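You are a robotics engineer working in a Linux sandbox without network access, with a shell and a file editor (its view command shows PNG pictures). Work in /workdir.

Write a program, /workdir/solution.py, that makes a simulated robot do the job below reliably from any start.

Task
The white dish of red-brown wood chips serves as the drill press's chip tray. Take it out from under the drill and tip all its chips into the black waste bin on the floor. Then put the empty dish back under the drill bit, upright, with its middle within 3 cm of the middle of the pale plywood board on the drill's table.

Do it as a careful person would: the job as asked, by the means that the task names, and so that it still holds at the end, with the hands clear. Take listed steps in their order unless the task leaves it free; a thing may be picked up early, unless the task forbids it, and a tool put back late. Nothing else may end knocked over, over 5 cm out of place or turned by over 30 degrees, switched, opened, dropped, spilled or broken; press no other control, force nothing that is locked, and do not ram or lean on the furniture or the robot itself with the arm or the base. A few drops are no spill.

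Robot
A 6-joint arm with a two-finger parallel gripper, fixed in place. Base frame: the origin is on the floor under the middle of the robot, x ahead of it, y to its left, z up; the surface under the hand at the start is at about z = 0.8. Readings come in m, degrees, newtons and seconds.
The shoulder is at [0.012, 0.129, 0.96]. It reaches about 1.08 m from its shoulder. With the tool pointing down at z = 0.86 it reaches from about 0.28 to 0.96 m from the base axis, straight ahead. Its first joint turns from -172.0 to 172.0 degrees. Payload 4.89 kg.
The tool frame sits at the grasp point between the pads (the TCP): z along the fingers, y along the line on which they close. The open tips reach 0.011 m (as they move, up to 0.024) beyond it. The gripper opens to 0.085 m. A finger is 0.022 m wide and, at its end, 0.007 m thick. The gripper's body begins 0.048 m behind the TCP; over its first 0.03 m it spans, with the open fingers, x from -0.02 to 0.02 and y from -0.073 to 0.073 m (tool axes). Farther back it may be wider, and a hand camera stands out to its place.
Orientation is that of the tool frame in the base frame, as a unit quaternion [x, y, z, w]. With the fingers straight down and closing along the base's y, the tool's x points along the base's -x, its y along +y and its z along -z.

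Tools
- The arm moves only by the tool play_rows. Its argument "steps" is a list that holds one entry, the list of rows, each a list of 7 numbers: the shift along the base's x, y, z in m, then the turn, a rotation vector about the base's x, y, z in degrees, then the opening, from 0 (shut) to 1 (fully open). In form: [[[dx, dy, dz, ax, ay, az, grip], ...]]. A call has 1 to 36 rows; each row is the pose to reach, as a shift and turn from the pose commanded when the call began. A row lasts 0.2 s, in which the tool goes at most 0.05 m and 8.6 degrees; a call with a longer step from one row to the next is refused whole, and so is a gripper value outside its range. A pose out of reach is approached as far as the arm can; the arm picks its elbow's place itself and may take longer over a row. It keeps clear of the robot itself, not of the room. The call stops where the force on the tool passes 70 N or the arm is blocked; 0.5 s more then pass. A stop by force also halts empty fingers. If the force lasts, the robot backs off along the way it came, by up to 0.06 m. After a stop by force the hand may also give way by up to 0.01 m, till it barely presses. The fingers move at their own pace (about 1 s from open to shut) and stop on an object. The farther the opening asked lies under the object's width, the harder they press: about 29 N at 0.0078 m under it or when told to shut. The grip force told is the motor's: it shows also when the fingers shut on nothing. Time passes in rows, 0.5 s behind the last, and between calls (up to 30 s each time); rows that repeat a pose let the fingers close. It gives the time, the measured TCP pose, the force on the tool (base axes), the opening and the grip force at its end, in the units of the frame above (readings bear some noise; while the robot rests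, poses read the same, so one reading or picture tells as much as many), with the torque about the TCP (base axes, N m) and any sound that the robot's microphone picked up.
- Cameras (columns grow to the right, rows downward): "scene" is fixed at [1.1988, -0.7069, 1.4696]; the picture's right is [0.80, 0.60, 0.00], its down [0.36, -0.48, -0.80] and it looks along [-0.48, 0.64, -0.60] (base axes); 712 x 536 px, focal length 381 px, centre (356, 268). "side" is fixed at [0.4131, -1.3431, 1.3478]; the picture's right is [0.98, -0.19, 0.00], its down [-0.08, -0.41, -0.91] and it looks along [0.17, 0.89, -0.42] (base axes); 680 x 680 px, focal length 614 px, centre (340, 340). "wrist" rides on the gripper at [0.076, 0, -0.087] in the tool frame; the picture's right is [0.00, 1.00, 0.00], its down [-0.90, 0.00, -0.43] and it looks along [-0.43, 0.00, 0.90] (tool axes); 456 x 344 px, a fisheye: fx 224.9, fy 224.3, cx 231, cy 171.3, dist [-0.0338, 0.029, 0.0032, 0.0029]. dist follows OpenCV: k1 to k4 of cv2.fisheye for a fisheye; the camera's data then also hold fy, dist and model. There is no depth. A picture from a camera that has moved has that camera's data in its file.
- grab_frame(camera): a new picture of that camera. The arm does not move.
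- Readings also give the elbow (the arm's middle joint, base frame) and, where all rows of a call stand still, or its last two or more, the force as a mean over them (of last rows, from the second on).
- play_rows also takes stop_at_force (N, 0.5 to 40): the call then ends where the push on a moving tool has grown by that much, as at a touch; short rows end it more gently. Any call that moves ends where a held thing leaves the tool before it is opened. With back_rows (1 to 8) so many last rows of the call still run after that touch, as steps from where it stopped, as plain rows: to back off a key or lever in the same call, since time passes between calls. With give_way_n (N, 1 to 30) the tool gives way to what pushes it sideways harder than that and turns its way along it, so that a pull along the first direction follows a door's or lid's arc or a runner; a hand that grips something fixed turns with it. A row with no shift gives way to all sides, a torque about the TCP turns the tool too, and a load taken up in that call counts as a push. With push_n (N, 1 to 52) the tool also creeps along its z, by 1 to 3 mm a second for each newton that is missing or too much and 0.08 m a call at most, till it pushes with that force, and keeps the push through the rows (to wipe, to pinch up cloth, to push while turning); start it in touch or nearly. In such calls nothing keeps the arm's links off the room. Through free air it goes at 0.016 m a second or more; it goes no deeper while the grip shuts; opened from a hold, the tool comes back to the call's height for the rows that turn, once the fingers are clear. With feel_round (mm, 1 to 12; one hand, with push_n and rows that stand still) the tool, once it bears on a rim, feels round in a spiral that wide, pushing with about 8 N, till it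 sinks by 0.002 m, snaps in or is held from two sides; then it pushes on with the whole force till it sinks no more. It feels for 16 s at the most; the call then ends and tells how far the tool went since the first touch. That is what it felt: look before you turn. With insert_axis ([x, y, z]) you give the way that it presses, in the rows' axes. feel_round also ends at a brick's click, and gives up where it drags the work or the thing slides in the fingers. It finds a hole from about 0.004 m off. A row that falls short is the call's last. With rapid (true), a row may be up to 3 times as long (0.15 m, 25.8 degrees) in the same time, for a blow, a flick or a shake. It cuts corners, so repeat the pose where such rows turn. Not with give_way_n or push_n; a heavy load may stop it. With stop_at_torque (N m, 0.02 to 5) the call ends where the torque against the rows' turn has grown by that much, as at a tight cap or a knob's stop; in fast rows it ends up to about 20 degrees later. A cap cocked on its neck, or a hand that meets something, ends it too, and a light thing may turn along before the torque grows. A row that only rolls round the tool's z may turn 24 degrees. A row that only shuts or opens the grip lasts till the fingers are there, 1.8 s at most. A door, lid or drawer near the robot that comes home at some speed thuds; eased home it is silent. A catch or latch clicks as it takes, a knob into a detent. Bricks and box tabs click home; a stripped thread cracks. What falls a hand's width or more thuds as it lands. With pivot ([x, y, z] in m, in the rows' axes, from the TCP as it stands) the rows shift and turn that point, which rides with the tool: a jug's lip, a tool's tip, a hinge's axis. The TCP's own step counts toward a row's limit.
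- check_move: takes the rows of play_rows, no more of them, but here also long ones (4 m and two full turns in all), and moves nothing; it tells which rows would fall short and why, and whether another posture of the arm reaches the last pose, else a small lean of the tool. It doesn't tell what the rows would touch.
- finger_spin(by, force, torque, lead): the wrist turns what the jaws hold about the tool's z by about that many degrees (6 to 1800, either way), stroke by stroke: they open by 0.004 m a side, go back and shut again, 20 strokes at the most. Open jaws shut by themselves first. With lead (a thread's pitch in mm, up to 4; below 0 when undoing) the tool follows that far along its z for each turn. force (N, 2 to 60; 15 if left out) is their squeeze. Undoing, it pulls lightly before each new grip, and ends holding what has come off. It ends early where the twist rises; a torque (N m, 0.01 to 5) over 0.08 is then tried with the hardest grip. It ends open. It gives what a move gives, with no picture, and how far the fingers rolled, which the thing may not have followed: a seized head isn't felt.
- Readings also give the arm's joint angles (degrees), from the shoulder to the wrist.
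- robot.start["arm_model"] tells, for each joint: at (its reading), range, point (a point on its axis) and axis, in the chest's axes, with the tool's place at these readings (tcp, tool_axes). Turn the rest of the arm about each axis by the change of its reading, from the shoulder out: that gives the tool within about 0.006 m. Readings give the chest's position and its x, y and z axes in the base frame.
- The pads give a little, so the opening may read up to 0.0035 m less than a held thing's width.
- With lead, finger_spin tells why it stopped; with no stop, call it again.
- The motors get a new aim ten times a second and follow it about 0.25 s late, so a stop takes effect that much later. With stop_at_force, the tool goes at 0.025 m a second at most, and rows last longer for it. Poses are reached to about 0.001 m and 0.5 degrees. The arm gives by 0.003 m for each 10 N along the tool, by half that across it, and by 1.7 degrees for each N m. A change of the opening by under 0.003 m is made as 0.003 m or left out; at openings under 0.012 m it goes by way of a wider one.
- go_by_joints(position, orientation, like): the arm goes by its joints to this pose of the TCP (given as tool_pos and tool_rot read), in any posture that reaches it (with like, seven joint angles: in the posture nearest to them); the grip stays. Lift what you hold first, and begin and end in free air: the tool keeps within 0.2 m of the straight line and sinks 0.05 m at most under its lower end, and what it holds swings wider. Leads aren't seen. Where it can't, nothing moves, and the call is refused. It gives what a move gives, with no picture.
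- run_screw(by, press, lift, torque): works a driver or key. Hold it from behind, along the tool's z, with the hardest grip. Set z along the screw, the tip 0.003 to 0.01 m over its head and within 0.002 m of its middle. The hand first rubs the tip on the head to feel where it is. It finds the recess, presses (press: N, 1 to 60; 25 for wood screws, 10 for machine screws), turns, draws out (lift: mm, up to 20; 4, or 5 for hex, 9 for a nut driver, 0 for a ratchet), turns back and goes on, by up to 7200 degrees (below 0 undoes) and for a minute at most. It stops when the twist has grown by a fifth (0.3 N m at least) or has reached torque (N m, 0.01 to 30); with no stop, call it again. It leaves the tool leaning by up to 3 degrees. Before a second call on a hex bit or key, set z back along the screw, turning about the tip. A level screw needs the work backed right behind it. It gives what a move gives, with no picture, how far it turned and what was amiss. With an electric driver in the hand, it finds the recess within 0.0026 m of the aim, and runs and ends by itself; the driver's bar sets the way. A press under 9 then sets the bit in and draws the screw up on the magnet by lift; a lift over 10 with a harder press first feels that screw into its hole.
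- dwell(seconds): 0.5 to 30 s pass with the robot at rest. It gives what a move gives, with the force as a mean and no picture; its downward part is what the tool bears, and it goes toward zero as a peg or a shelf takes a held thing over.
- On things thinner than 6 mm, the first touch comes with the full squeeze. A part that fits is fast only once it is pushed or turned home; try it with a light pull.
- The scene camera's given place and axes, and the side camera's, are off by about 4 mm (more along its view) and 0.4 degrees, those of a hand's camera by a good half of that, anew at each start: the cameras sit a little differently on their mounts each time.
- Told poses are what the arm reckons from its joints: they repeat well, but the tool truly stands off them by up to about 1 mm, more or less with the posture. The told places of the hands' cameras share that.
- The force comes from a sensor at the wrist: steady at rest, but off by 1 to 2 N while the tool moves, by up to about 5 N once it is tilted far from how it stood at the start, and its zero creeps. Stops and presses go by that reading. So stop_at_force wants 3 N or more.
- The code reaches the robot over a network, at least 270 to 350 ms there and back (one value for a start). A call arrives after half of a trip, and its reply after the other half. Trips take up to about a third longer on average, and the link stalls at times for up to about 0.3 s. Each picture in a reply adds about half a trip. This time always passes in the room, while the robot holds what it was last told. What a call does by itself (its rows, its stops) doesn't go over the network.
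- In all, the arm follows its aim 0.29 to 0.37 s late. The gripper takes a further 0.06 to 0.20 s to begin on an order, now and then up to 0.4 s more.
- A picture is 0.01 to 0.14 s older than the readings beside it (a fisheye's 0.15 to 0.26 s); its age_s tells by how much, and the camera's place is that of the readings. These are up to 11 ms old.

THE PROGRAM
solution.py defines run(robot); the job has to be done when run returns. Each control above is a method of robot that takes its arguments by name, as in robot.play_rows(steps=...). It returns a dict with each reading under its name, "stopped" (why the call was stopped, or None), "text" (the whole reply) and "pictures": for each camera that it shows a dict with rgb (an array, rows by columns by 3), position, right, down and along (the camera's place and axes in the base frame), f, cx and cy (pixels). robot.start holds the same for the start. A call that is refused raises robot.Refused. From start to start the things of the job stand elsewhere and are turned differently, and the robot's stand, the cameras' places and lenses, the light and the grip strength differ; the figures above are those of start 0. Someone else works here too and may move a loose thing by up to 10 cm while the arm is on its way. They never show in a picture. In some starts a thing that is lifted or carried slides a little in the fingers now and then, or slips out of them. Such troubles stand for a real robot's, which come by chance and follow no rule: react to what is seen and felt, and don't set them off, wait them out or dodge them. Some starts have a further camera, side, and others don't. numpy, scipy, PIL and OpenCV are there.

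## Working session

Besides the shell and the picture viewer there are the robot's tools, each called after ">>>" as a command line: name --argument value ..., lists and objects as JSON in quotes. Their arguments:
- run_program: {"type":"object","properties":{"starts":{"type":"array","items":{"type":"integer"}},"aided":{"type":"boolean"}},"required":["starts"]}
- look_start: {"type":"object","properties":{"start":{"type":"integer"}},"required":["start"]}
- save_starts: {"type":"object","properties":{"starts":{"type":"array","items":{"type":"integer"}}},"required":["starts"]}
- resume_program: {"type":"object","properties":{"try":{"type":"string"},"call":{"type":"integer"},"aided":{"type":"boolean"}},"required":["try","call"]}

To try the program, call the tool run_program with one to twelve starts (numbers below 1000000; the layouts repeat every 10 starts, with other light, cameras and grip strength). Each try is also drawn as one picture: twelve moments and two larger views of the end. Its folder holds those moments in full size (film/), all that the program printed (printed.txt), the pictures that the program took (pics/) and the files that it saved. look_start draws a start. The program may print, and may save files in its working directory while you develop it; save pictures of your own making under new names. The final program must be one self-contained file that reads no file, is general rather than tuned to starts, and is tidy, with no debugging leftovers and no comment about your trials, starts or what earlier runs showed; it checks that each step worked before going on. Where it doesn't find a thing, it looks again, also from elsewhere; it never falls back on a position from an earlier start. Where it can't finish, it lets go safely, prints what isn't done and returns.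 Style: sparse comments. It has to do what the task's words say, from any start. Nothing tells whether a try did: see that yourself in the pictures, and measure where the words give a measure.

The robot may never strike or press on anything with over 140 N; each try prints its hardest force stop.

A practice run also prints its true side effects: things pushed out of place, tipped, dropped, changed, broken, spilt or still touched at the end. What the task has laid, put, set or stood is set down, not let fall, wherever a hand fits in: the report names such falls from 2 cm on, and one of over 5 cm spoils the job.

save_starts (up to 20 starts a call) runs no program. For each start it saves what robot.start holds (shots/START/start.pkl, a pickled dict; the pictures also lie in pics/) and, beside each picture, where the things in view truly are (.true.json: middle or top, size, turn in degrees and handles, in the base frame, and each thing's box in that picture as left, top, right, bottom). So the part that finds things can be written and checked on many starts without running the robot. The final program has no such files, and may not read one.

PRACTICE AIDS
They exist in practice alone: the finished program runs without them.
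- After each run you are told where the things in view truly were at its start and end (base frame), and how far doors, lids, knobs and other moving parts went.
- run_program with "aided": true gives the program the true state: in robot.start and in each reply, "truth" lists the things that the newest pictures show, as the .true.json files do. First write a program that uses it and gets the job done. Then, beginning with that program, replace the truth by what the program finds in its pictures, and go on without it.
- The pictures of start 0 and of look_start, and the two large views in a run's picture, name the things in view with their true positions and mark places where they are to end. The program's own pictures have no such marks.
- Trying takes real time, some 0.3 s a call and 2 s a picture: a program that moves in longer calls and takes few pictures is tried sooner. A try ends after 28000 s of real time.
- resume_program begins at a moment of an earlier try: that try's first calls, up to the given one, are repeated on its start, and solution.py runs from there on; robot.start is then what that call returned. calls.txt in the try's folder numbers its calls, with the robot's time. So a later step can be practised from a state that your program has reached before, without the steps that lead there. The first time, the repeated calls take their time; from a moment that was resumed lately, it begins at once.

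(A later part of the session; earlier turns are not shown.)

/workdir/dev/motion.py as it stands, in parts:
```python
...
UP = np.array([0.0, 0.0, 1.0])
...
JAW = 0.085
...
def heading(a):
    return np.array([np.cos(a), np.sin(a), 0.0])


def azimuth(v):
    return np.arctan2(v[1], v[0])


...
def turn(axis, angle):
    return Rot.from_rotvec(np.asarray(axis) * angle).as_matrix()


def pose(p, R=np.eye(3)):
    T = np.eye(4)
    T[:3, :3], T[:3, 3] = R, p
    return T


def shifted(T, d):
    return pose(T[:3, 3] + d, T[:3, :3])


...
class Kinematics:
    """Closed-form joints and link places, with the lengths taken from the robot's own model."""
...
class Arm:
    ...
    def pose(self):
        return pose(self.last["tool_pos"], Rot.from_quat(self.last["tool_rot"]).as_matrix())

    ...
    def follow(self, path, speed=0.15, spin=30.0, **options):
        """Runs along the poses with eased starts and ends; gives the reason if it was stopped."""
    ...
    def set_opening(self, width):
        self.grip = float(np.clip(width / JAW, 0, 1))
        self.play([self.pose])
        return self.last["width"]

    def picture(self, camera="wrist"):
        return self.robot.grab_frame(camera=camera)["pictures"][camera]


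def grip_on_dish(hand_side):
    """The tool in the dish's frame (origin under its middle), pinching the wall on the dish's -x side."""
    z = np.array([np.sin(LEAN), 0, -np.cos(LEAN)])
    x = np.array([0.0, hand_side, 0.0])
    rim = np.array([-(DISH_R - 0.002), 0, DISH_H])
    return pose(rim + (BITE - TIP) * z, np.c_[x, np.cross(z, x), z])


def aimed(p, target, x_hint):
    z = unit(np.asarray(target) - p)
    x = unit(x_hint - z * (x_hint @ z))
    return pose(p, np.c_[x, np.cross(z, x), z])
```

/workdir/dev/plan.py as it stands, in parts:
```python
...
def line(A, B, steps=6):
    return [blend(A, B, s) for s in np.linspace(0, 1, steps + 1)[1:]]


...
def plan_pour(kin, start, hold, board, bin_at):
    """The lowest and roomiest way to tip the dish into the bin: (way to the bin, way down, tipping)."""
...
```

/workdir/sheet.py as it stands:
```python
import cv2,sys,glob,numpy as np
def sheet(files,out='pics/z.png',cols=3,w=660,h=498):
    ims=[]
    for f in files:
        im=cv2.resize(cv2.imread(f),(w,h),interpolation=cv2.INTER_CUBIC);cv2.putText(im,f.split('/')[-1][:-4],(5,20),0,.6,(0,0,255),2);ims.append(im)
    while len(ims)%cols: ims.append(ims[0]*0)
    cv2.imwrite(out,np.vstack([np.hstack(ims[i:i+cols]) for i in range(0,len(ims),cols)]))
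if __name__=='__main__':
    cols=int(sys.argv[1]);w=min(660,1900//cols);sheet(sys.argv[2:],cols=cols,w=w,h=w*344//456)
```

```bash
cd /workdir; sed -e 's/|elbow.*//' -e 's/tool_rot[^|]*|//' -e 's/contact_force: [^|]*|//' runs/003_start5/printed.txt | cut -c1-260 | head -28;  python3 sheet.py 5 $(ls runs/003_start5/pics/*wrist.png | grep -v 000_ | head -20)
```

```text
look {'time_s': 6.9, 'tool_pos': [0.5488, 0.4078, 1.1418], 'contact_force': [-0.5, -0.6, -0.9], 'mean force': None, 'width': 0.0852, 'joint angles': [21.0, 0.8, 0.0, 111.2, 156.3, 72.8, -107.1], 'stopped': None} []
look2 {'time_s': 10.2, 'tool_pos': [0.5631, 0.5584, 1.0802], 'contact_force': [-0.6, 0.2, 0.4], 'mean force': None, 'width': 0.0305, 'joint angles': [36.5, 22.7, 0.0, 81.5, 129.1, 86.2, -97.5], 'stopped': None} []
pre {'time_s': 12.9, 'tool_pos': [0.5974, 0.5927, 1.0534], 'contact_force': [-0.1, -0.2, 0.2], 'mean force': None, 'width': 0.0305, 'joint angles': [37.2, 30.4, 0.0, 73.5, 128.3, 86.9, -97.0], 'stopped': None} []
in {'time_s': 16.2, 'tool_pos': [0.6084, 0.6029, 1.0228], 'contact_force': [0.0, -0.3, -0.5], 'mean force': None, 'width': 0.0305, 'joint angles': [37.4, 33.5, 0.0, 73.5, 131.8, 87.0, -96.9], 'stopped': None} []
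shut {'time_s': 17.9, 'tool_pos': [0.6085, 0.6027, 1.0228], 'contact_force': [-0.6, -0.3, 0.3], 'mean force': [-0.49, -0.11, -0.13], 'width': 0.0055, 'joint angles': [37.2, 33.4, 0.0, 73.7, 132.0, 86.5, -96.8], 'stopped': None} []
lift {'time_s': 19.5, 'tool_pos': [0.6077, 0.6034, 1.031], 'contact_force': [-0.2, -0.6, -1.1], 'mean force': None, 'width': 0.0055, 'joint angles': [37.3, 33.2, 0.0, 72.7, 130.6, 86.8, -97.4], 'stopped': None} []
out {'time_s': 24.8, 'tool_pos': [0.4732, 0.4673, 1.0904], 'contact_force': [-0.2, 0.1, -1.5], 'mean force': None, 'width': 0.0043, 'joint angles': [34.4, 5.2, 0.0, 101.8, 131.6, 85.8, -99.5], 'stopped': None} []
(array([ 0.76996796, -0.08230376,  0.631     ]), np.float64(4.537856055185257), np.float64(0.0), np.float64(-2.680571401709037), np.float64(0.030584936822682096), np.float64(0.042804918142958205))
way {'time_s': 34.1, 'tool_pos': [0.8019, 0.0134, 1.092], 'contact_force': [0.9, -0.5, -1.7], 'mean force': None, 'width': 0.0043, 'joint angles': [-1.7, 41.5, 0.0, 41.6, 75.7, 114.0, 18.2], 'stopped': None} []
down {'time_s': 40.1, 'tool_pos': [0.8021, 0.0139, 0.6372], 'contact_force': [0.4, -0.8, -1.0], 'mean force': None, 'width': 0.0043, 'joint angles': [-1.7, 65.2, 0.0, 67.9, 125.3, 113.8, 18.7], 'stopped': None} []
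9.615384615384615 time_s: 44.0|tool_pos: [0.8016, 0.0109, 0.6542]|mean force: [0.22, -0.22, -1.89]|wrist_torque: [0.01, 0.04, -0.02]|width: 0.0043|grasp_force: 27.2|joint angles: [-4.7, 61.0, 0.0, 72.8, 129.9, 104.9, 14.3]
19.23076923076923 time_s: 47.4|tool_pos: [0.7999, 0.0057, 0.6701]|mean force: [-0.02, -0.07, -1.57]|wrist_torque: [0.03, 0.0, -0.01]|width: 0.0043|grasp_force: 27.0|joint angles: [-8.1, 57.3, 0.0, 77.7, 134.3, 95.6, 10.4]
28.846153846153847 time_s: 50.7|tool_pos: [0.797, -0.0009, 0.6852]|mean force: [0.17, 0.39, -1.38]|wrist_torque: [0.04, 0.02, -0.01]|width: 0.0043|grasp_force: 27.6|joint angles: [-11.8, 54.5, 0.0, 81.5, 136.7, 86.2, 6.7]
38.46153846153846 time_s: 54.6|tool_pos: [0.7939, -0.0116, 0.6984]|mean force: [-0.39, 0.37, -1.42]|wrist_torque: [0.01, -0.04, -0.02]|width: 0.0043|grasp_force: 27.2|joint angles: [-16.0, 52.6, 0.0, 84.0, 137.2, 76.5, 2.7]
48.07692307692308 time_s: 58.5|tool_pos: [0.7901, -0.0226, 0.7106]|mean force: [-0.26, 0.18, -1.44]|wrist_torque: [0.09, 0.04, -0.01]|width: 0.0043|grasp_force: 27.5|joint angles: [-20.0, 51.5, 0.0, 86.4, 137.4, 66.9, -1.5]
57.69230769230769 time_s: 62.9|tool_pos: [0.7856, -0.0362, 0.7193]|mean force: [-0.46, -0.15, -1.83]|wrist_torque: [0.18, -0.08, -0.06]|width: 0.0043|grasp_force: 27.1|joint angles: [-24.1, 51.4, 0.0, 87.5, 135.2, 57.6, -6.5]
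67.3076923076923 time_s: 66.7|tool_pos: [0.7804, -0.0506, 0.7268]|mean force: [-0.63, 0.01, -1.99]|wrist_torque: [0.13, -0.1, -0.11]|width: 0.0043|grasp_force: 26.5|joint angles: [-28.1, 52.1, 0.0, 88.1, 131.9, 48.4, -12.7]
76.92307692307692 time_s: 71.2|tool_pos: [0.7755, -0.0668, 0.7305]|mean force: [-0.65, -0.23, -1.82]|wrist_torque: [0.21, -0.07, -0.08]|width: 0.0043|grasp_force: 27.0|joint angles: [-31.7, 53.8, 0.0, 86.8, 124.2, 40.0, -20.6]
86.53846153846153 time_s: 75.1|tool_pos: [0.7697, -0.0823, 0.7326]|mean force: [-0.48, -0.52, -2.09]|wrist_torque: [0.29, -0.07, -0.09]|width: 0.0043|grasp_force: 26.9|joint angles: [-34.8, 56.0, 0.0, 84.7, 113.4, 32.5, -31.8]
96.15384615384616 time_s: 78.9|tool_pos: [0.7643, -0.099, 0.7309]|mean force: [-0.77, -0.89, -2.5]|wrist_torque: [0.32, -0.06, -0.09]|width: 0.0043|grasp_force: 26.9|joint angles: [-37.5, 59.5, 0.0, 80.0, 95.8, 26.5, -46.9]
105.76923076923077 time_s: 82.8|tool_pos: [0.7595, -0.1139, 0.7268]|mean force: [-0.15, -1.38, -2.37]|wrist_torque: [0.32, -0.04, 0.0]|width: 0.0043|grasp_force: 27.1|joint angles: [-39.5, 64.9, 0.0, 71.5, 70.9, 22.6, -67.2]
115.38461538461539 time_s: 86.7|tool_pos: [0.7549, -0.1288, 0.7192]|mean force: [-0.4, -1.4, -3.04]|wrist_torque: [0.38, -0.08, 0.01]|width: 0.0043|grasp_force: 26.8|joint angles: [-40.9, 74.0, 0.0, 57.4, 40.6, 22.3, -90.7]
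125.0 time_s: 90.6|tool_pos: [0.7493, -0.1416, 0.7099]|mean force: [0.53, -1.72, -3.5]|wrist_torque: [0.41, -0.12, 0.16]|width: 0.0043|grasp_force: 27.2|joint angles: [-41.8, 86.3, 0.0, 39.3, 11.3, 25.0, -112.2]
level {'time_s': 97.7, 'tool_pos': [0.8019, 0.0133, 0.6378], 'contact_force': [0.6, -0.3, -1.2], 'mean force': None, 'width': 0.0043, 'joint angles': [-1.8, 65.1, 0.0, 67.9, 125.3, 113.7, 18.5], 'stopped': None} []
back {'time_s': 107.3, 'tool_pos': [0.602, 0.3741, 1.0916], 'contact_force': [1.1, -0.3, -0.2], 'mean force': None, 'width': 0.0, 'joint angles': [27.1, 12.2, 0.0, 93.3, 128.6, 101.4, -65.0], 'stopped': 'stopped in row 14: the held thing left the tool; the com
over {'time_s': 112.8, 'tool_pos': [0.6539, 0.5136, 1.0313], 'contact_force': [-0.5, -0.4, 0.0], 'mean force': None, 'width': 0.0, 'joint angles': [28.9, 29.0, 0.0, 79.2, 132.4, 83.2, -104.6], 'stopped': None} []
set {'time_s': 116.5, 'tool_pos': [0.654, 0.5123, 1.0173], 'contact_force': [-0.1, 0.1, -0.3], 'mean force': None, 'width': 0.0, 'joint angles': [28.8, 29.5, 0.0, 80.6, 134.3, 83.2, -104.7], 'stopped': None} []
time_s: 116.5
```

View /workdir/pics/z.png

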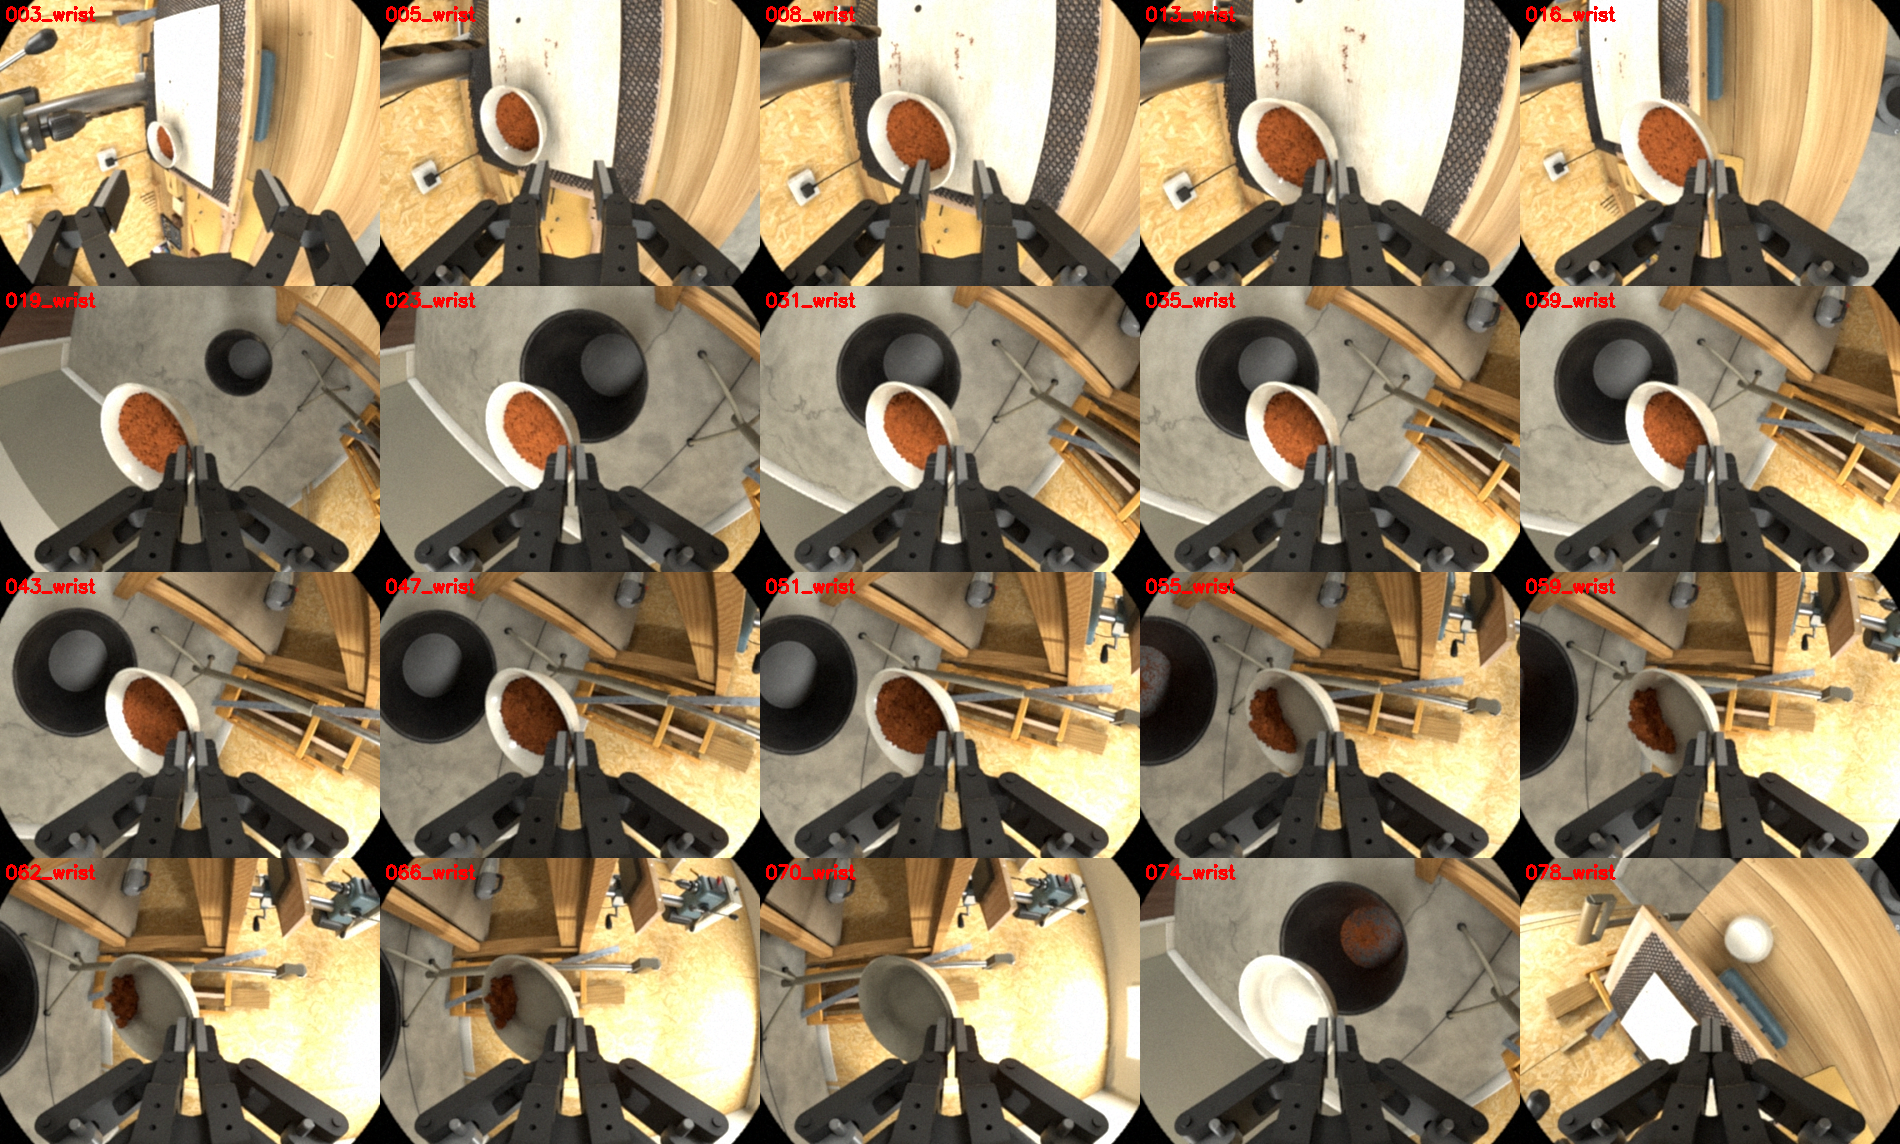

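```bash
cd /workdir; python3 -c "
import cv2,numpy as np
ims=[]
for n in ['013','016','019','023','051','074']:
    im=cv2.imread(f'runs/003_start5/pics/{n}_wrist.png')[100:280,100:270]
    im=cv2.resize(im,None,fx=3.6,fy=3.6,interpolation=cv2.INTER_CUBIC)
    for k in range(0,650,72): cv2.line(im,(k,0),(k,650),(0,255,0),1);cv2.line(im,(0,k),(650,k),(0,255,0),1)
    ims.append(im)
cv2.imwrite('pics/z.png',np.vstack([np.hstack(ims[:3]),np.hstack(ims[3:])]))
"; sed -n 50,62p runs/003_start5/calls.txt
```

```text
50 83.2 s grab_frame
51 85.4 s play_rows
52 86.7 s dwell
53 87.1 s grab_frame
54 89.2 s play_rows
55 90.6 s dwell
56 91.0 s grab_frame
57 91.5 s grab_frame
58 97.7 s play_rows
59 98.0 s grab_frame
60 103.8 s play_rows
61 107.3 s play_rows
62 107.7 s grab_frame
```

View /workdir/pics/z.png

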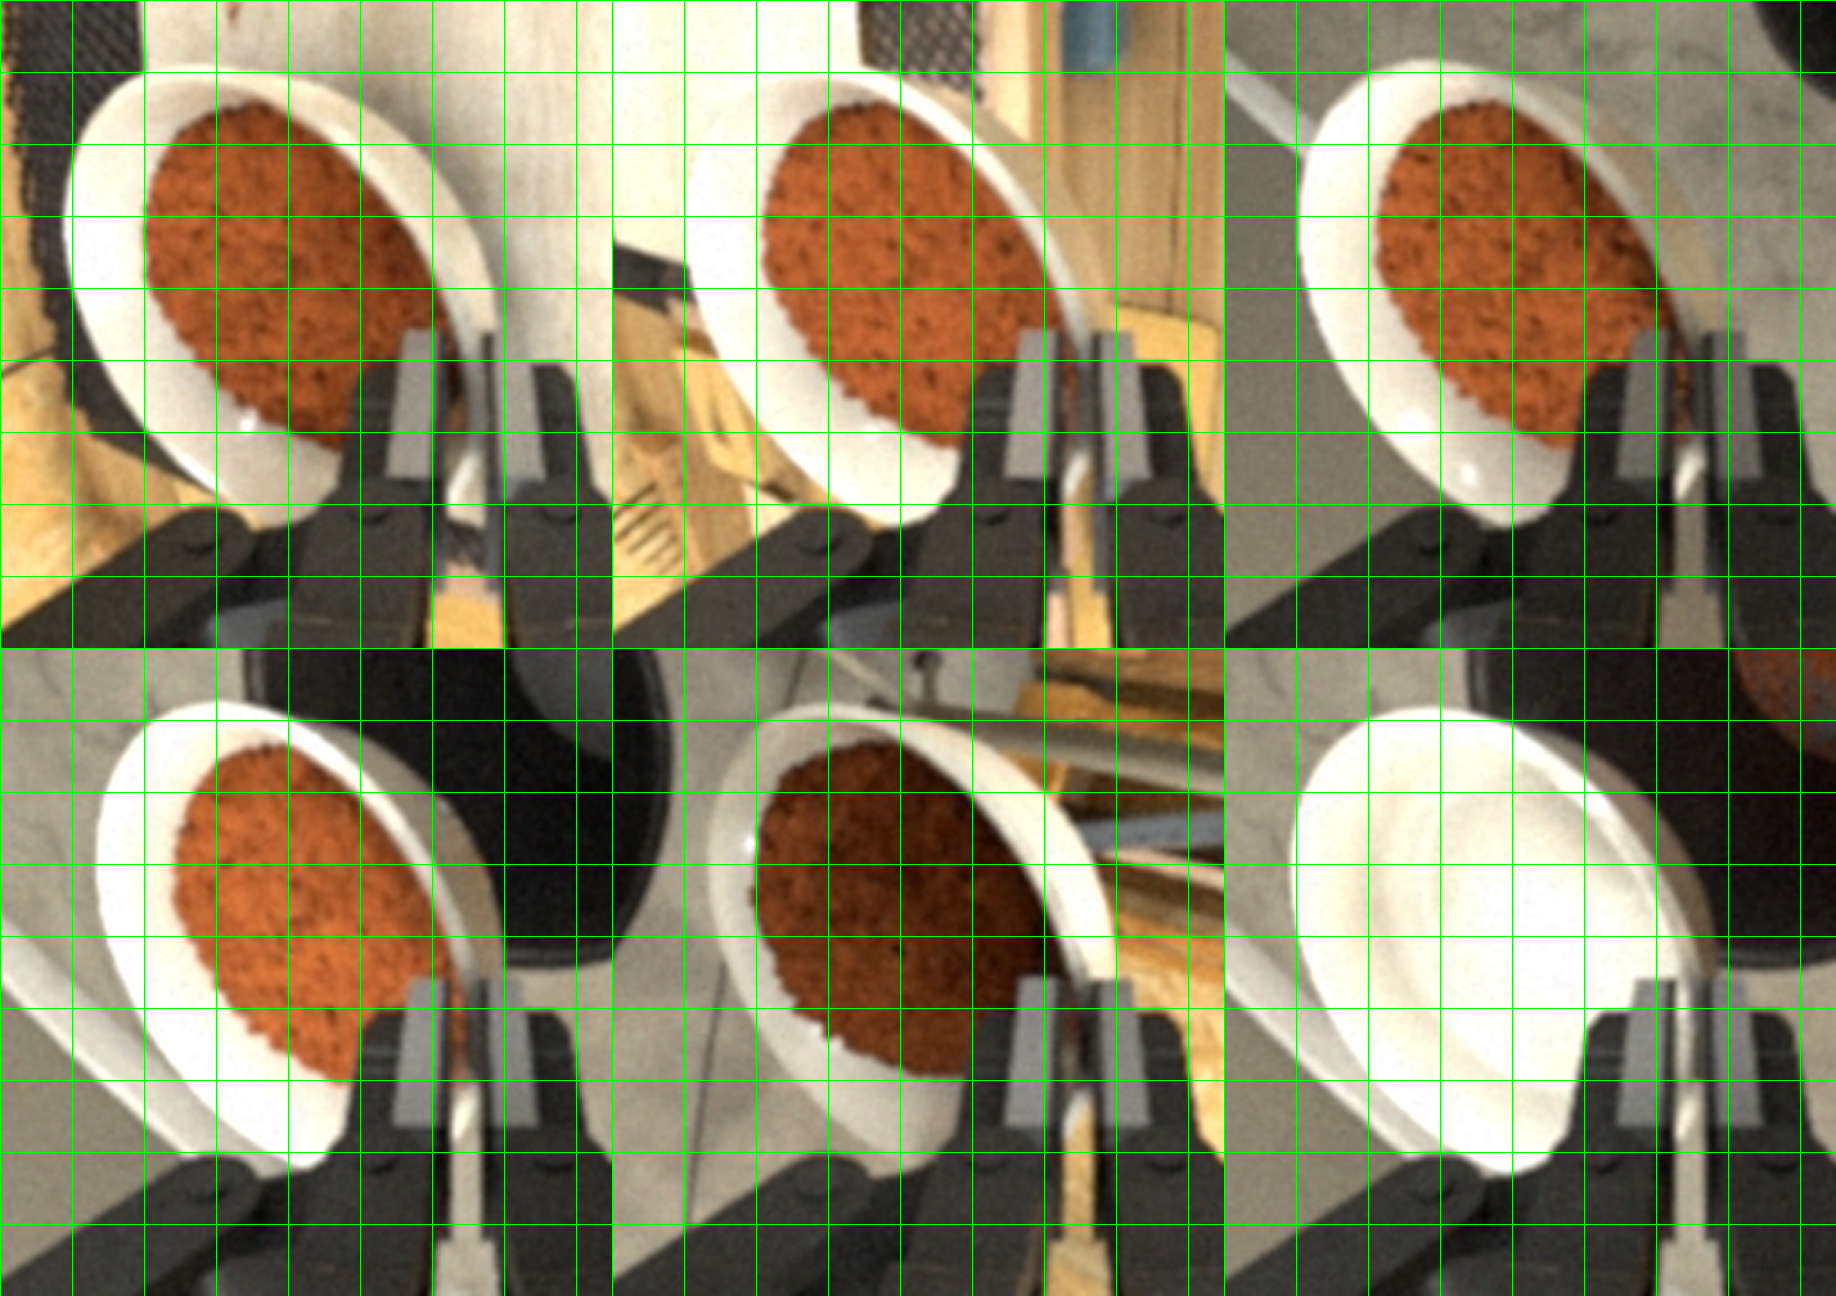

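```bash
cd /workdir; cat > dev/explore3.py <<'E'

def truth(reply, name):
    for t in reply.get("truth", []):
        if t["name"] == name:
            return t

def show(tag, arm):
    r = arm.last
    d = truth(r, "oil dish")
    T = arm.pose
    rel = None if d is None else ((np.array(d["centre"]) - T[:3, 3]) @ T[:3, :3] * 1000).round(1).tolist()
    print(tag, r["time_s"], r["tool_pos"], r["contact_force"], "w", r["width"], r["grasp_force"], "rel", rel, d and (d["tilt"], d["yaw"], d["foot_top_z"]), r["stopped"], [l for l in r["text"].split("\n") if ("reach" in l or "sound" in l or "hear" in l)])

BITE = 0.023
TIP_ANGLE = np.radians(130)
def run(robot):
    arm = Arm(robot)
    kin = Kinematics(robot.start)
    b = truth(robot.start, "plywood backer board")
    o = np.array(b["top"]); yaw = np.radians(b["yaw"])
    B = pose(o, turn(UP, yaw))
    u, v = heading(yaw), heading(yaw + np.pi / 2)
    binp = np.array(truth(robot.start, "waste bin")["centre"])
    G = grip_on_dish(-1)
    T = aimed(o - 0.2 * v + 0.16 * UP, o - 0.03 * v, u)
    arm.follow([shifted(T, -0.05 * v + 0.03 * UP), T]); show("look", arm)
    r = robot.grab_frame(camera="wrist")
    dish = np.array(truth(r, "oil dish")["centre"]); dish[2] = o[2]
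    D = pose(dish, turn(UP, azimuth(v)))
    Tg = D @ G
    arm.grip = 0.024 / JAW
    arm.follow([shifted(Tg, -0.04 * Tg[:3, 2] + 0.03 * UP - 0.05 * v)]); show("look2", arm)
    r = robot.grab_frame(camera="wrist")
    dish = np.array(truth(r, "oil dish")["centre"]); dish[2] = o[2]
    D = pose(dish, turn(UP, azimuth(v)))
    Tg = D @ G
    arm.follow([shifted(Tg, -0.04 * Tg[:3, 2])], 0.08); show("pre", arm)
    arm.follow([Tg], 0.04, stop_at_force=6); show("in", arm)
    arm.set_opening(0); show("shut", arm); arm.picture()
    arm.follow([shifted(Tg, 0.009 * UP)], 0.03); show("lift", arm); arm.picture()
    out = shifted(Tg, 0.009 * UP + (-0.13 - (dish - o) @ v) * v)
    front = shifted(out, 0.06 * UP - 0.03 * v)
    for P in line(arm.pose, out, 3) + line(out, front, 2):
        arm.follow([P], 0.08); show("out", arm)
    arm.picture()
    way, down, tip, info = plan_pour(kin, front, G, B, binp)
    print(info)
    def chunks(tag, path, n, speed):
        for k in range(0, len(path), n):
            if arm.follow(path[k:k + n], speed):
                show(tag, arm); return True
            show(tag, arm)
        arm.picture()
    if chunks("way", way, 4, 0.15) or chunks("down", down, 2, 0.15) or chunks("tip", tip, 5, 0.15): return
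    if chunks("level", tip[::-1], 5, 0.15) or chunks("up", down[::-1] + way[-1:], 2, 0.15) or chunks("back", way[::-1] + [front], 3, 0.15): return
    Tp = pose(o, turn(UP, azimuth(v))) @ G
    arm.follow([shifted(Tp, 0.012 * UP - 0.13 * v), shifted(Tp, 0.012 * UP)], 0.08); show("over", arm); arm.picture()
    arm.follow([shifted(Tp, -0.005 * UP)], 0.01, stop_at_force=4); show("set", arm); print(arm.last["text"])
    arm.set_opening(0.024); show("open", arm); arm.picture()
    arm.follow([shifted(Tp, -0.04 * Tp[:3, 2]), shifted(Tp, -0.04 * Tp[:3, 2] + 0.03 * UP - 0.05 * v)], 0.06); show("off", arm); arm.picture()
    arm.follow([T]); arm.picture()
E
cat dev/motion.py dev/plan.py dev/explore3.py > solution.py
```

```text
(no output)
```

>>> run_program --starts '[5,4]' --aided true

```text
start 5: the program ran to its end; ended at 97 s after 42 calls; force stops 0; side effects: oil dish tipped; oil dish was dropped, not set down; picture: runs/004_start5/film.png
truly, at the start (base frame, m): oil dish middle [0.644, 0.639, 0.999], turned 64.0 degrees; waste bin middle [0.762, -0.106, 0.175], turned -102.0 degrees; plywood backer board top [0.69, 0.549, 0.982], turned -45.0 degrees; drill press switch middle [0.643, 0.512, 1.332], turned to -25.0 degrees (shut -25.0, open 25.0); drill chuck middle [0.707, 0.566, 1.181], turned to 0.0 degrees (shut 0.0, open 360.0); quill lock lever middle [0.646, 0.611, 1.28], turned to 70.0 degrees (shut 0.0, open 70.0); drill quill middle [0.707, 0.566, 1.289], slid to 0.0 (shut 0.0, open 0.06); plywood board middle [0.691, 0.548, 0.978], turned -45.0 degrees; grip mat middle [0.707, 0.544, 0.972], its own corners [[0.468, 0.595, 0.972], [0.752, 0.312, 0.972], [0.908, 0.45, 0.972], [0.679, 0.806, 0.972]], 100% lying open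; drill press table middle [0.708, 0.557, 0.954], slid to 0.0 (shut 0.0, open 0.04); feed handle middle [0.817, 0.526, 1.327], turned to 0.0 degrees (shut 0.0, open 170.0)
truly, at the end (base frame, m): oil dish middle [0.67, 0.349, 0.817], turned -102.0 degrees; waste bin middle [0.762, -0.106, 0.175], turned -102.0 degrees; plywood backer board top [0.69, 0.549, 0.982], turned -45.0 degrees; plywood board middle [0.691, 0.548, 0.978], turned -45.0 degrees; grip mat middle [0.707, 0.544, 0.972], its own corners [[0.468, 0.595, 0.972], [0.752, 0.312, 0.972], [0.908, 0.45, 0.972], [0.679, 0.806, 0.972]], 100% lying open; drill chuck middle [0.707, 0.566, 1.181], turned to 0.0 degrees (shut 0.0, open 360.0); drill press table middle [0.708, 0.557, 0.954], slid to 0.0 (shut 0.0, open 0.04); drill press switch middle [0.643, 0.512, 1.332], turned to -25.0 degrees (shut -25.0, open 25.0); drill quill middle [0.707, 0.566, 1.289], slid to 0.0 (shut 0.0, open 0.06); quill lock lever middle [0.646, 0.611, 1.28], turned to 70.0 degrees (shut 0.0, open 70.0); feed handle middle [0.817, 0.526, 1.327], turned to 0.0 degrees (shut 0.0, open 170.0); support roller middle [0.964, 0.278, 0.962], turned to -0.0 degrees (shut 0.0, open 360.0)
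truly, parts that move: drill press switch turns from -25 (shut) to 25 (open) degrees: -25 at the start, -25 to -25 on the way, -25 at the end; drill chuck turns from 0 (shut) to 360 (open) degrees: 0 at the start, 0 to 0 on the way, 0 at the end; quill lock lever turns from 0 (shut) to 70 (open) degrees: 70 at the start, 70 to 70 on the way, 70 at the end; drill quill slides from 0 (shut) to 60 (open) mm: 0 at the start, 0 to 0 on the way, 0 at the end; drill press table slides from 0 (shut) to 40 (open) mm: 0 at the start, 0 to 0 on the way, 0 at the end; feed handle turns from 0 (shut) to 170 (open) degrees: 0 at the start, 0 to 0 on the way, 0 at the end; table crank turns from 0 (shut) to 1800 (open) degrees: 0 at the start, 0 to 0 on the way, 0 at the end; support roller turns from 0 (shut) to 360 (open) degrees: -0 at the start, -0 to -0 on the way, -0 at the end
049, 1.084]) None []
way 43.1 [0.755, 0.1573, 1.086] [1.3, -0.3, -1.8] w 0.0055 28.5 rel [-0.6, -36.6, 38.2] (1, -52.0, [1.05, 1.085]) None []
way 46.3 [0.8017, 0.0111, 1.0861] [1.0, -0.2, -1.3] w 0.0055 29.0 rel [-1.0, -36.6, 38.2] (1, -90.0, [1.049, 1.085]) None []
down 49.6 [0.801, 0.0113, 0.9346] [0.8, 0.2, -1.0] w 0.0055 28.6 rel [-0.9, -37.1, 37.9] (1, -90.0, [0.898, 0.933]) None []
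down 52.4 [0.8017, 0.0105, 0.7831] [0.6, -0.7, -1.8] w 0.0043 26.9 rel [-0.3, -35.9, 48.9] (1, -95.0, [0.736, 0.772]) None []
down 55.2 [0.8007, 0.0112, 0.6321] [1.4, -0.6, -1.4] w 0.0043 27.2 rel [-1.2, -35.3, 48.6] (1, -95.0, [0.585, 0.621]) None []
tip 58.9 [0.7943, -0.0115, 0.6949] [-0.8, 0.3, -2.0] w 0.0043 26.6 rel [-0.4, -35.0, 51.6] (41, -91.0, [0.584, 0.688]) None []
tip 62.5 [0.7698, -0.0829, 0.7297] [-0.6, -0.6, -2.3] w 0.0043 27.4 rel [-0.9, -35.2, 51.6] (91, -16.0, [0.616, 0.736]) None []
tip 65.7 [0.7497, -0.1426, 0.7058] [0.9, -1.7, -4.1] w 0.0043 26.9 rel [-0.5, -36.5, 51.0] (129, 51.0, [0.627, 0.741]) None []
level 69.4 [0.7692, -0.0838, 0.7289] [-0.9, -0.7, -2.5] w 0.0043 27.9 rel [-0.2, -35.9, 50.4] (89, -24.0, [0.615, 0.735]) None []
level 73.0 [0.7936, -0.0114, 0.6948] [-0.7, -0.2, -1.0] w 0.0043 27.1 rel [-0.2, -36.0, 50.1] (39, -92.0, [0.586, 0.688]) None []
level 76.2 [0.8014, 0.0115, 0.6324] [0.9, -0.3, -1.6] w 0.0043 27.2 rel [-0.1, -36.2, 50.7] (0, -95.0, [0.584, 0.619]) None []
up 78.7 [0.8013, 0.0108, 0.7074] [0.9, -0.8, -1.9] w 0.0043 27.0 rel [-0.3, -34.1, 56.0] (4, -96.0, [0.65, 0.692]) None []
up 81.4 [0.8012, 0.0109, 0.8592] [1.0, -0.6, -1.2] w 0.0043 27.0 rel [-0.4, -34.3, 55.9] (4, -96.0, [0.802, 0.844]) None []
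up 84.3 [0.8013, 0.011, 1.01] [1.1, -1.0, -1.5] w 0.0043 26.7 rel [-0.4, -34.0, 55.8] (4, -95.0, [0.953, 0.995]) None []
up 86.2 [0.8017, 0.0107, 1.0856] [1.3, -0.7, -1.3] w 0.0043 27.6 rel [0.3, -33.4, 55.8] (4, -96.0, [1.028, 1.07]) None []
back 88.9 [0.7821, 0.0865, 1.086] [1.4, -0.9, -1.3] w 0.0043 27.2 rel [-0.5, -33.3, 55.2] (4, -76.0, [1.029, 1.071]) None []
back 91.5 [0.7386, 0.1917, 1.086] [1.8, -0.7, -1.7] w 0.0043 27.7 rel [0.2, -33.5, 55.3] (4, -48.0, [1.028, 1.071]) None []
back 94.1 [0.6812, 0.2861, 1.0863] [0.9, -0.9, -0.9] w 0.0043 26.6 rel [0.3, -31.0, 58.8] (8, -19.0, [1.021, 1.071]) None []
back 96.8 [0.6112, 0.3667, 1.0856] [1.2, -0.8, 0.0] w 0.0 22.1 rel [9.4, 59.3, 258.0] (172, -102.0, [0.802, 0.853]) stopped in row 8: the held thing left the tool; the commanded pose is now the measured one ['heard: thud']

start 4: the program ran to its end; ended at 113 s after 54 calls; force stops 0; side effects: none; picture: runs/004_start4/film.png
truly, at the start (base frame, m): oil dish middle [0.614, 0.442, 0.999], turned 133.0 degrees; waste bin middle [0.621, -0.387, 0.175], turned 123.0 degrees; plywood backer board top [0.619, 0.478, 0.982], turned -45.0 degrees; drill press switch middle [0.572, 0.441, 1.332], turned to -25.0 degrees (shut -25.0, open 25.0); drill chuck middle [0.636, 0.495, 1.181], turned to 0.0 degrees (shut 0.0, open 360.0); drill quill middle [0.636, 0.495, 1.289], slid to 0.0 (shut 0.0, open 0.06); feed handle middle [0.747, 0.456, 1.327], turned to 0.0 degrees (shut 0.0, open 170.0); support roller middle [0.893, 0.208, 0.962], turned to -0.0 degrees (shut 0.0, open 360.0); plywood board middle [0.62, 0.477, 0.978], turned -45.0 degrees; quill lock lever middle [0.575, 0.541, 1.28], turned to 70.0 degrees (shut 0.0, open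 70.0)
truly, at the end (base frame, m): oil dish middle [0.619, 0.478, 0.999], turned 134.0 degrees; waste bin middle [0.621, -0.387, 0.175], turned 123.0 degrees; plywood backer board top [0.619, 0.478, 0.982], turned -45.0 degrees; drill chuck middle [0.636, 0.495, 1.181], turned to 0.0 degrees (shut 0.0, open 360.0); drill press switch middle [0.572, 0.441, 1.332], turned to -25.0 degrees (shut -25.0, open 25.0); plywood board middle [0.62, 0.477, 0.978], turned -45.0 degrees; quill lock lever middle [0.575, 0.541, 1.28], turned to 70.0 degrees (shut 0.0, open 70.0); drill quill middle [0.636, 0.495, 1.289], slid to 0.0 (shut 0.0, open 0.06); grip mat middle [0.636, 0.474, 0.972], its own corners [[0.397, 0.525, 0.972], [0.681, 0.241, 0.972], [0.837, 0.38, 0.972], [0.608, 0.736, 0.972]], 100% lying open; drill press table middle [0.637, 0.487, 0.954], slid to 0.0 (shut 0.0, open 0.04); feed handle middle [0.747, 0.456, 1.327], turned to 0.0 degrees (shut 0.0, open 170.0)
truly, parts that move: drill press switch turns from -25 (shut) to 25 (open) degrees: -25 at the start, -25 to -25 on the way, -25 at the end; drill chuck turns from 0 (shut) to 360 (open) degrees: 0 at the start, 0 to 0 on the way, 0 at the end; drill quill slides from 0 (shut) to 60 (open) mm: 0 at the start, 0 to 0 on the way, 0 at the end; feed handle turns from 0 (shut) to 170 (open) degrees: 0 at the start, 0 to 0 on the way, 0 at the end; support roller turns from 0 (shut) to 360 (open) degrees: -0 at the start, -0 to -0 on the way, -0 at the end; quill lock lever turns from 0 (shut) to 70 (open) degrees: 70 at the start, 70 to 70 on the way, 70 at the end; drill press table slides from 0 (shut) to 40 (open) mm: 0 at the start, 0 to 0 on the way, 0 at the end; table crank turns from 0 (shut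) to 1800 (open) degrees: 0 at the start, 0 to 0 on the way, 0 at the end
[0.515, 0.55]) None []
up 73.9 [0.7075, -0.2993, 0.6411] [0.6, -0.9, -1.4] w 0.0052 20.9 rel [0.0, -35.0, 37.4] (1, -46.0, [0.604, 0.64]) None []
up 76.6 [0.7076, -0.2989, 0.8189] [0.3, -1.1, -1.3] w 0.0052 21.3 rel [-0.3, -35.4, 37.4] (1, -46.0, [0.782, 0.818]) None []
up 79.3 [0.7078, -0.2992, 0.9976] [0.6, -0.8, -2.2] w 0.0052 21.1 rel [0.4, -35.5, 37.0] (1, -46.0, [0.961, 0.997]) None []
up 81.2 [0.7077, -0.2991, 1.0852] [0.8, -0.8, -1.3] w 0.0052 21.0 rel [0.3, -35.3, 37.5] (1, -46.0, [1.049, 1.084]) None []
back 83.7 [0.7201, -0.2031, 1.0858] [0.3, -1.3, -1.2] w 0.0052 20.7 rel [-0.3, -35.8, 37.6] (1, -23.0, [1.05, 1.085]) None []
back 86.3 [0.713, -0.0649, 1.0859] [0.5, -0.7, -1.2] w 0.0052 21.1 rel [-0.3, -35.7, 37.5] (1, 10.0, [1.049, 1.085]) None []
back 89.0 [0.6791, 0.0626, 1.086] [-0.8, -0.1, -1.9] w 0.0052 20.8 rel [-0.0, -35.3, 37.3] (1, 44.0, [1.049, 1.085]) None []
back 91.7 [0.6211, 0.1753, 1.0864] [-0.3, 0.3, -2.0] w 0.0052 21.4 rel [0.3, -35.4, 37.0] (1, 78.0, [1.05, 1.085]) None []
back 94.3 [0.5455, 0.2656, 1.0858] [-0.6, 0.6, -1.9] w 0.0052 21.0 rel [-0.2, -35.7, 37.4] (1, 111.0, [1.049, 1.085]) None []
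back 96.4 [0.4869, 0.3153, 1.0856] [-0.3, 0.7, -1.8] w 0.0052 21.0 rel [0.2, -35.8, 37.0] (1, 134.0, [1.049, 1.085]) None []
over 101.1 [0.5847, 0.4439, 1.0286] [-0.7, 0.7, -1.7] w 0.0052 21.0 rel [0.5, -35.7, 37.5] (0, 134.0, [0.993, 1.027]) None []
set 104.5 [0.5851, 0.444, 1.0176] [-0.7, 1.2, -0.7] w 0.0052 20.9 rel [-0.2, -35.6, 37.2] (0, 134.0, [0.982, 1.017]) stopped in row 11: the force on the tool changed by as much as was asked; the commanded pose now lies on the row's line, as far along as the tool got []
time_s: 104.5
tool_pos: [0.5851, 0.444, 1.0176]
tool_rot: [0.902, -0.374, 0.084, -0.2]
contact_force: [-0.7, 1.2, -0.7]
wrist_torque: [-0.15, -0.1, -0.1]
width: 0.0052
grasp_force: 20.9
joint angles: [26.2, 17.2, 0.0, 98.5, 139.5, 82.3, -107.1]
elbow: [0.169, 0.062, 1.3659]
joints allow a turn about the tool's z of: [280.0, -60.0]
chest position: [-0.0, -0.0001, 0.9601]
chest axes: [[1.0, 0.0, 0.0], [0.0, 1.0, 0.0], [0.0, 0.0, 1.0]]
stopped in row 11: the force on the tool changed by as much as was asked; the commanded pose now lies on the row's line, as far along as the tool got
open 106.0 [0.5851, 0.444, 1.0175] [-0.4, 1.2, -0.9] w 0.024 0.0 rel [-0.2, -35.7, 37.1] (0, 134.0, [0.982, 1.016]) None []
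off 109.9 [0.5376, 0.3961, 1.083] [-0.2, 1.4, -1.1] w 0.024 0.0 rel [-0.6, -69.0, 125.0] (0, 134.0, [0.982, 1.016]) None []
```

```bash
cd /workdir; head -20 runs/004_start5/printed.txt | cut -c1-200; echo; head -30 runs/004_start4/printed.txt | cut -c1-200
```

```text
look 6.9 [0.5488, 0.4078, 1.1418] [-0.5, -0.6, -0.9] w 0.0852 0.0 rel [-96.3, -54.6, 265.8] (0, 64.0, [0.982, 1.016]) None []
look2 10.2 [0.5619, 0.5571, 1.0835] [-0.7, 0.3, 0.4] w 0.0245 0.1 rel [-0.0, -69.7, 125.4] (0, 64.0, [0.982, 1.016]) None []
pre 12.9 [0.5982, 0.5927, 1.0534] [-0.3, 0.0, 0.0] w 0.0245 0.1 rel [-0.4, -36.2, 76.7] (0, 64.0, [0.982, 1.016]) None []
in 15.9 [0.6095, 0.6054, 1.0162] [-0.2, -0.3, 0.0] w 0.0245 0.0 rel [0.4, -36.2, 36.1] (0, 64.0, [0.982, 1.016]) None []
shut 17.7 [0.6095, 0.6053, 1.0162] [-0.2, -0.2, 0.3] w 0.006 28.9 rel [-0.3, -36.9, 36.4] (1, 65.0, [0.982, 1.017]) None []
lift 19.8 [0.6098, 0.6042, 1.0262] [-0.7, 0.3, -1.7] w 0.006 28.8 rel [-0.1, -36.8, 36.3] (0, 66.0, [0.991, 1.026]) None []
out 22.6 [0.5723, 0.567, 1.026] [0.3, -0.1, -1.4] w 0.006 29.6 rel [-0.6, -36.7, 36.1] (1, 66.0, [0.991, 1.026]) None []
out 24.8 [0.5336, 0.5287, 1.0257] [0.1, 0.2, -1.3] w 0.006 29.0 rel [-0.0, -36.4, 37.2] (0, 65.0, [0.99, 1.024]) None []
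out 27.1 [0.4962, 0.4907, 1.0262] [-0.6, -0.1, -1.5] w 0.006 28.7 rel [-0.2, -35.8, 37.0] (1, 66.0, [0.99, 1.026]) None []
out 29.1 [0.4852, 0.4801, 1.0561] [-0.5, 0.0, -2.1] w 0.006 28.9 rel [-0.8, -36.1, 37.7] (0, 65.0, [1.02, 1.055]) None []
out 31.2 [0.4742, 0.4696, 1.0857] [-0.2, -0.3, -1.7] w 0.006 29.3 rel [0.3, -36.3, 37.7] (1, 65.0, [1.05, 1.085]) None []
(array([ 0.76996796, -0.08230376,  0.631     ]), np.float64(4.537856055185257), np.float64(0.0), np.float64(-2.680571401709037), np.float64(0.020553394139572856), np.float64(0.04507589620468503))
way 36.8 [0.5856, 0.3906, 1.0862] [0.3, -0.2, -1.4] w 0.006 29.0 rel [-0.9, -36.4, 37.3] (0, 27.0, [1.05, 1.085]) None []
way 39.9 [0.6813, 0.286, 1.0855] [0.7, -0.3, -1.5] w 0.0055 28.3 rel [-0.9, -36.9, 38.3] (0, -13.0, [1.049, 1.084]) None []
way 43.1 [0.755, 0.1573, 1.086] [1.3, -0.3, -1.8] w 0.0055 28.5 rel [-0.6, -36.6, 38.2] (1, -52.0, [1.05, 1.085]) None []
way 46.3 [0.8017, 0.0111, 1.0861] [1.0, -0.2, -1.3] w 0.0055 29.0 rel [-1.0, -36.6, 38.2] (1, -90.0, [1.049, 1.085]) None []
down 49.6 [0.801, 0.0113, 0.9346] [0.8, 0.2, -1.0] w 0.0055 28.6 rel [-0.9, -37.1, 37.9] (1, -90.0, [0.898, 0.933]) None []
down 52.4 [0.8017, 0.0105, 0.7831] [0.6, -0.7, -1.8] w 0.0043 26.9 rel [-0.3, -35.9, 48.9] (1, -95.0, [0.736, 0.772]) None []
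down 55.2 [0.8007, 0.0112, 0.6321] [1.4, -0.6, -1.4] w 0.0043 27.2 rel [-1.2, -35.3, 48.6] (1, -95.0, [0.585, 0.621]) None []
tip 58.9 [0.7943, -0.0115, 0.6949] [-0.8, 0.3, -2.0] w 0.0043 26.6 rel [-0.4, -35.0, 51.6] (41, -91.0, [0.584, 0.688]) None []

look 6.8 [0.4778, 0.3365, 1.1419] [-1.4, 1.2, -1.8] w 0.0853 0.0 rel [20.9, -12.7, 222.5] (0, 133.0, [0.982, 1.016]) None []
look2 9.4 [0.532, 0.3601, 1.0829] [-0.5, 1.0, -0.5] w 0.0244 0.0 rel [0.8, -69.8, 124.9] (0, 133.0, [0.982, 1.016]) None []
pre 12.0 [0.5685, 0.3961, 1.0535] [-0.7, 0.7, -1.1] w 0.0244 0.0 rel [0.1, -35.8, 76.6] (0, 133.0, [0.982, 1.016]) None []
in 14.8 [0.5791, 0.4083, 1.0174] [-0.8, 0.9, -0.4] w 0.0244 0.1 rel [0.6, -36.3, 37.1] (0, 133.0, [0.982, 1.016]) None []
shut 16.3 [0.5793, 0.4079, 1.0173] [-1.0, 0.5, 0.8] w 0.0052 21.0 rel [0.2, -36.4, 37.1] (0, 133.0, [0.982, 1.016]) None []
lift 18.2 [0.5795, 0.4078, 1.0257] [-0.6, 0.7, -2.4] w 0.0052 21.1 rel [-0.1, -36.4, 36.8] (1, 133.0, [0.99, 1.025]) None []
out 20.5 [0.5563, 0.3836, 1.0256] [-0.5, 1.6, -2.3] w 0.0052 21.2 rel [-0.4, -36.0, 36.5] (0, 133.0, [0.99, 1.025]) None []
out 22.3 [0.5323, 0.361, 1.0256] [0.3, 0.8, -2.1] w 0.0052 21.8 rel [0.3, -36.0, 37.5] (0, 133.0, [0.99, 1.025]) None []
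out 24.2 [0.5086, 0.3355, 1.0261] [-0.2, 0.9, -1.6] w 0.0052 20.9 rel [-0.6, -36.1, 36.5] (0, 133.0, [0.99, 1.025]) None []
out 26.1 [0.4967, 0.3259, 1.0556] [-0.5, 0.8, -2.1] w 0.0052 20.9 rel [-0.2, -35.9, 37.4] (0, 133.0, [1.02, 1.054]) None []
out 27.9 [0.4873, 0.3147, 1.0856] [-0.2, 1.2, -2.2] w 0.0052 21.2 rel [0.5, -36.3, 37.5] (0, 133.0, [1.05, 1.085]) None []
(array([ 0.6385515 , -0.36919706,  0.551     ]), np.float64(4.537856055185257), np.float64(0.0), np.float64(-3.1344809142409575), np.float64(0.04032942962604069), np.float64(0.13796234460166107))
way 33.1 [0.5978, 0.2083, 1.0869] [-0.6, 0.5, -2.4] w 0.0052 20.6 rel [0.3, -35.6, 37.6] (1, 88.0, [1.051, 1.086]) None []
way 36.4 [0.679, 0.0625, 1.0862] [-0.6, 0.0, -1.6] w 0.0052 21.0 rel [-0.2, -35.2, 37.5] (1, 43.0, [1.049, 1.085]) None []
way 39.6 [0.719, -0.1097, 1.0852] [-0.1, -0.6, -1.1] w 0.0052 21.5 rel [-0.0, -35.8, 37.7] (1, -2.0, [1.048, 1.084]) None []
way 42.9 [0.7073, -0.2986, 1.0858] [0.9, -0.2, -1.3] w 0.0052 21.3 rel [-0.0, -35.2, 37.5] (1, -46.0, [1.05, 1.084]) None []
down 46.0 [0.7077, -0.2997, 0.9085] [1.0, -0.6, -0.1] w 0.0052 21.4 rel [-0.1, -35.6, 37.7] (1, -46.0, [0.871, 0.907]) None []
down 48.7 [0.7077, -0.299, 0.7297] [0.8, -0.7, -0.9] w 0.0052 21.1 rel [0.1, -35.5, 37.2] (1, -47.0, [0.693, 0.728]) None []
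down 51.4 [0.7072, -0.2997, 0.5517] [0.6, -0.9, -0.3] w 0.0052 21.2 rel [-0.5, -35.4, 37.1] (1, -47.0, [0.515, 0.55]) None []
tip 54.9 [0.6915, -0.3155, 0.6155] [0.2, 0.9, -2.4] w 0.0052 21.0 rel [0.3, -35.6, 37.6] (41, -46.0, [0.525, 0.615]) None []
tip 58.3 [0.6374, -0.3693, 0.6489] [-1.2, 2.3, -4.5] w 0.0052 21.1 rel [-0.6, -35.4, 37.5] (91, -45.0, [0.55, 0.652]) None []
tip 61.4 [0.5935, -0.415, 0.6261] [-2.3, 2.2, -6.7] w 0.0052 20.6 rel [0.3, -35.7, 37.0] (129, -44.0, [0.551, 0.65]) None []
level 64.9 [0.6381, -0.3693, 0.6487] [-1.9, 1.4, -4.6] w 0.0052 21.4 rel [-0.1, -35.6, 36.8] (90, -44.0, [0.551, 0.651]) None []
level 68.4 [0.6913, -0.3161, 0.6156] [0.0, 0.4, -1.5] w 0.0052 21.3 rel [-0.1, -35.7, 36.5] (40, -45.0, [0.525, 0.616]) None []
level 71.5 [0.7074, -0.2992, 0.5513] [0.5, -0.8, -0.8] w 0.0052 22.1 rel [0.1, -35.3, 36.7] (0, -46.0, [0.515, 0.55]) None []
up 73.9 [0.7075, -0.2993, 0.6411] [0.6, -0.9, -1.4] w 0.0052 20.9 rel [0.0, -35.0, 37.4] (1, -46.0, [0.604, 0.64]) None []
up 76.6 [0.7076, -0.2989, 0.8189] [0.3, -1.1, -1.3] w 0.0052 21.3 rel [-0.3, -35.4, 37.4] (1, -46.0, [0.782, 0.818]) None []
up 79.3 [0.7078, -0.2992, 0.9976] [0.6, -0.8, -2.2] w 0.0052 21.1 rel [0.4, -35.5, 37.0] (1, -46.0, [0.961, 0.997]) None []
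up 81.2 [0.7077, -0.2991, 1.0852] [0.8, -0.8, -1.3] w 0.0052 21.0 rel [0.3, -35.3, 37.5] (1, -46.0, [1.049, 1.084]) None []
back 83.7 [0.7201, -0.2031, 1.0858] [0.3, -1.3, -1.2] w 0.0052 20.7 rel [-0.3, -35.8, 37.6] (1, -23.0, [1.05, 1.085]) None []
```

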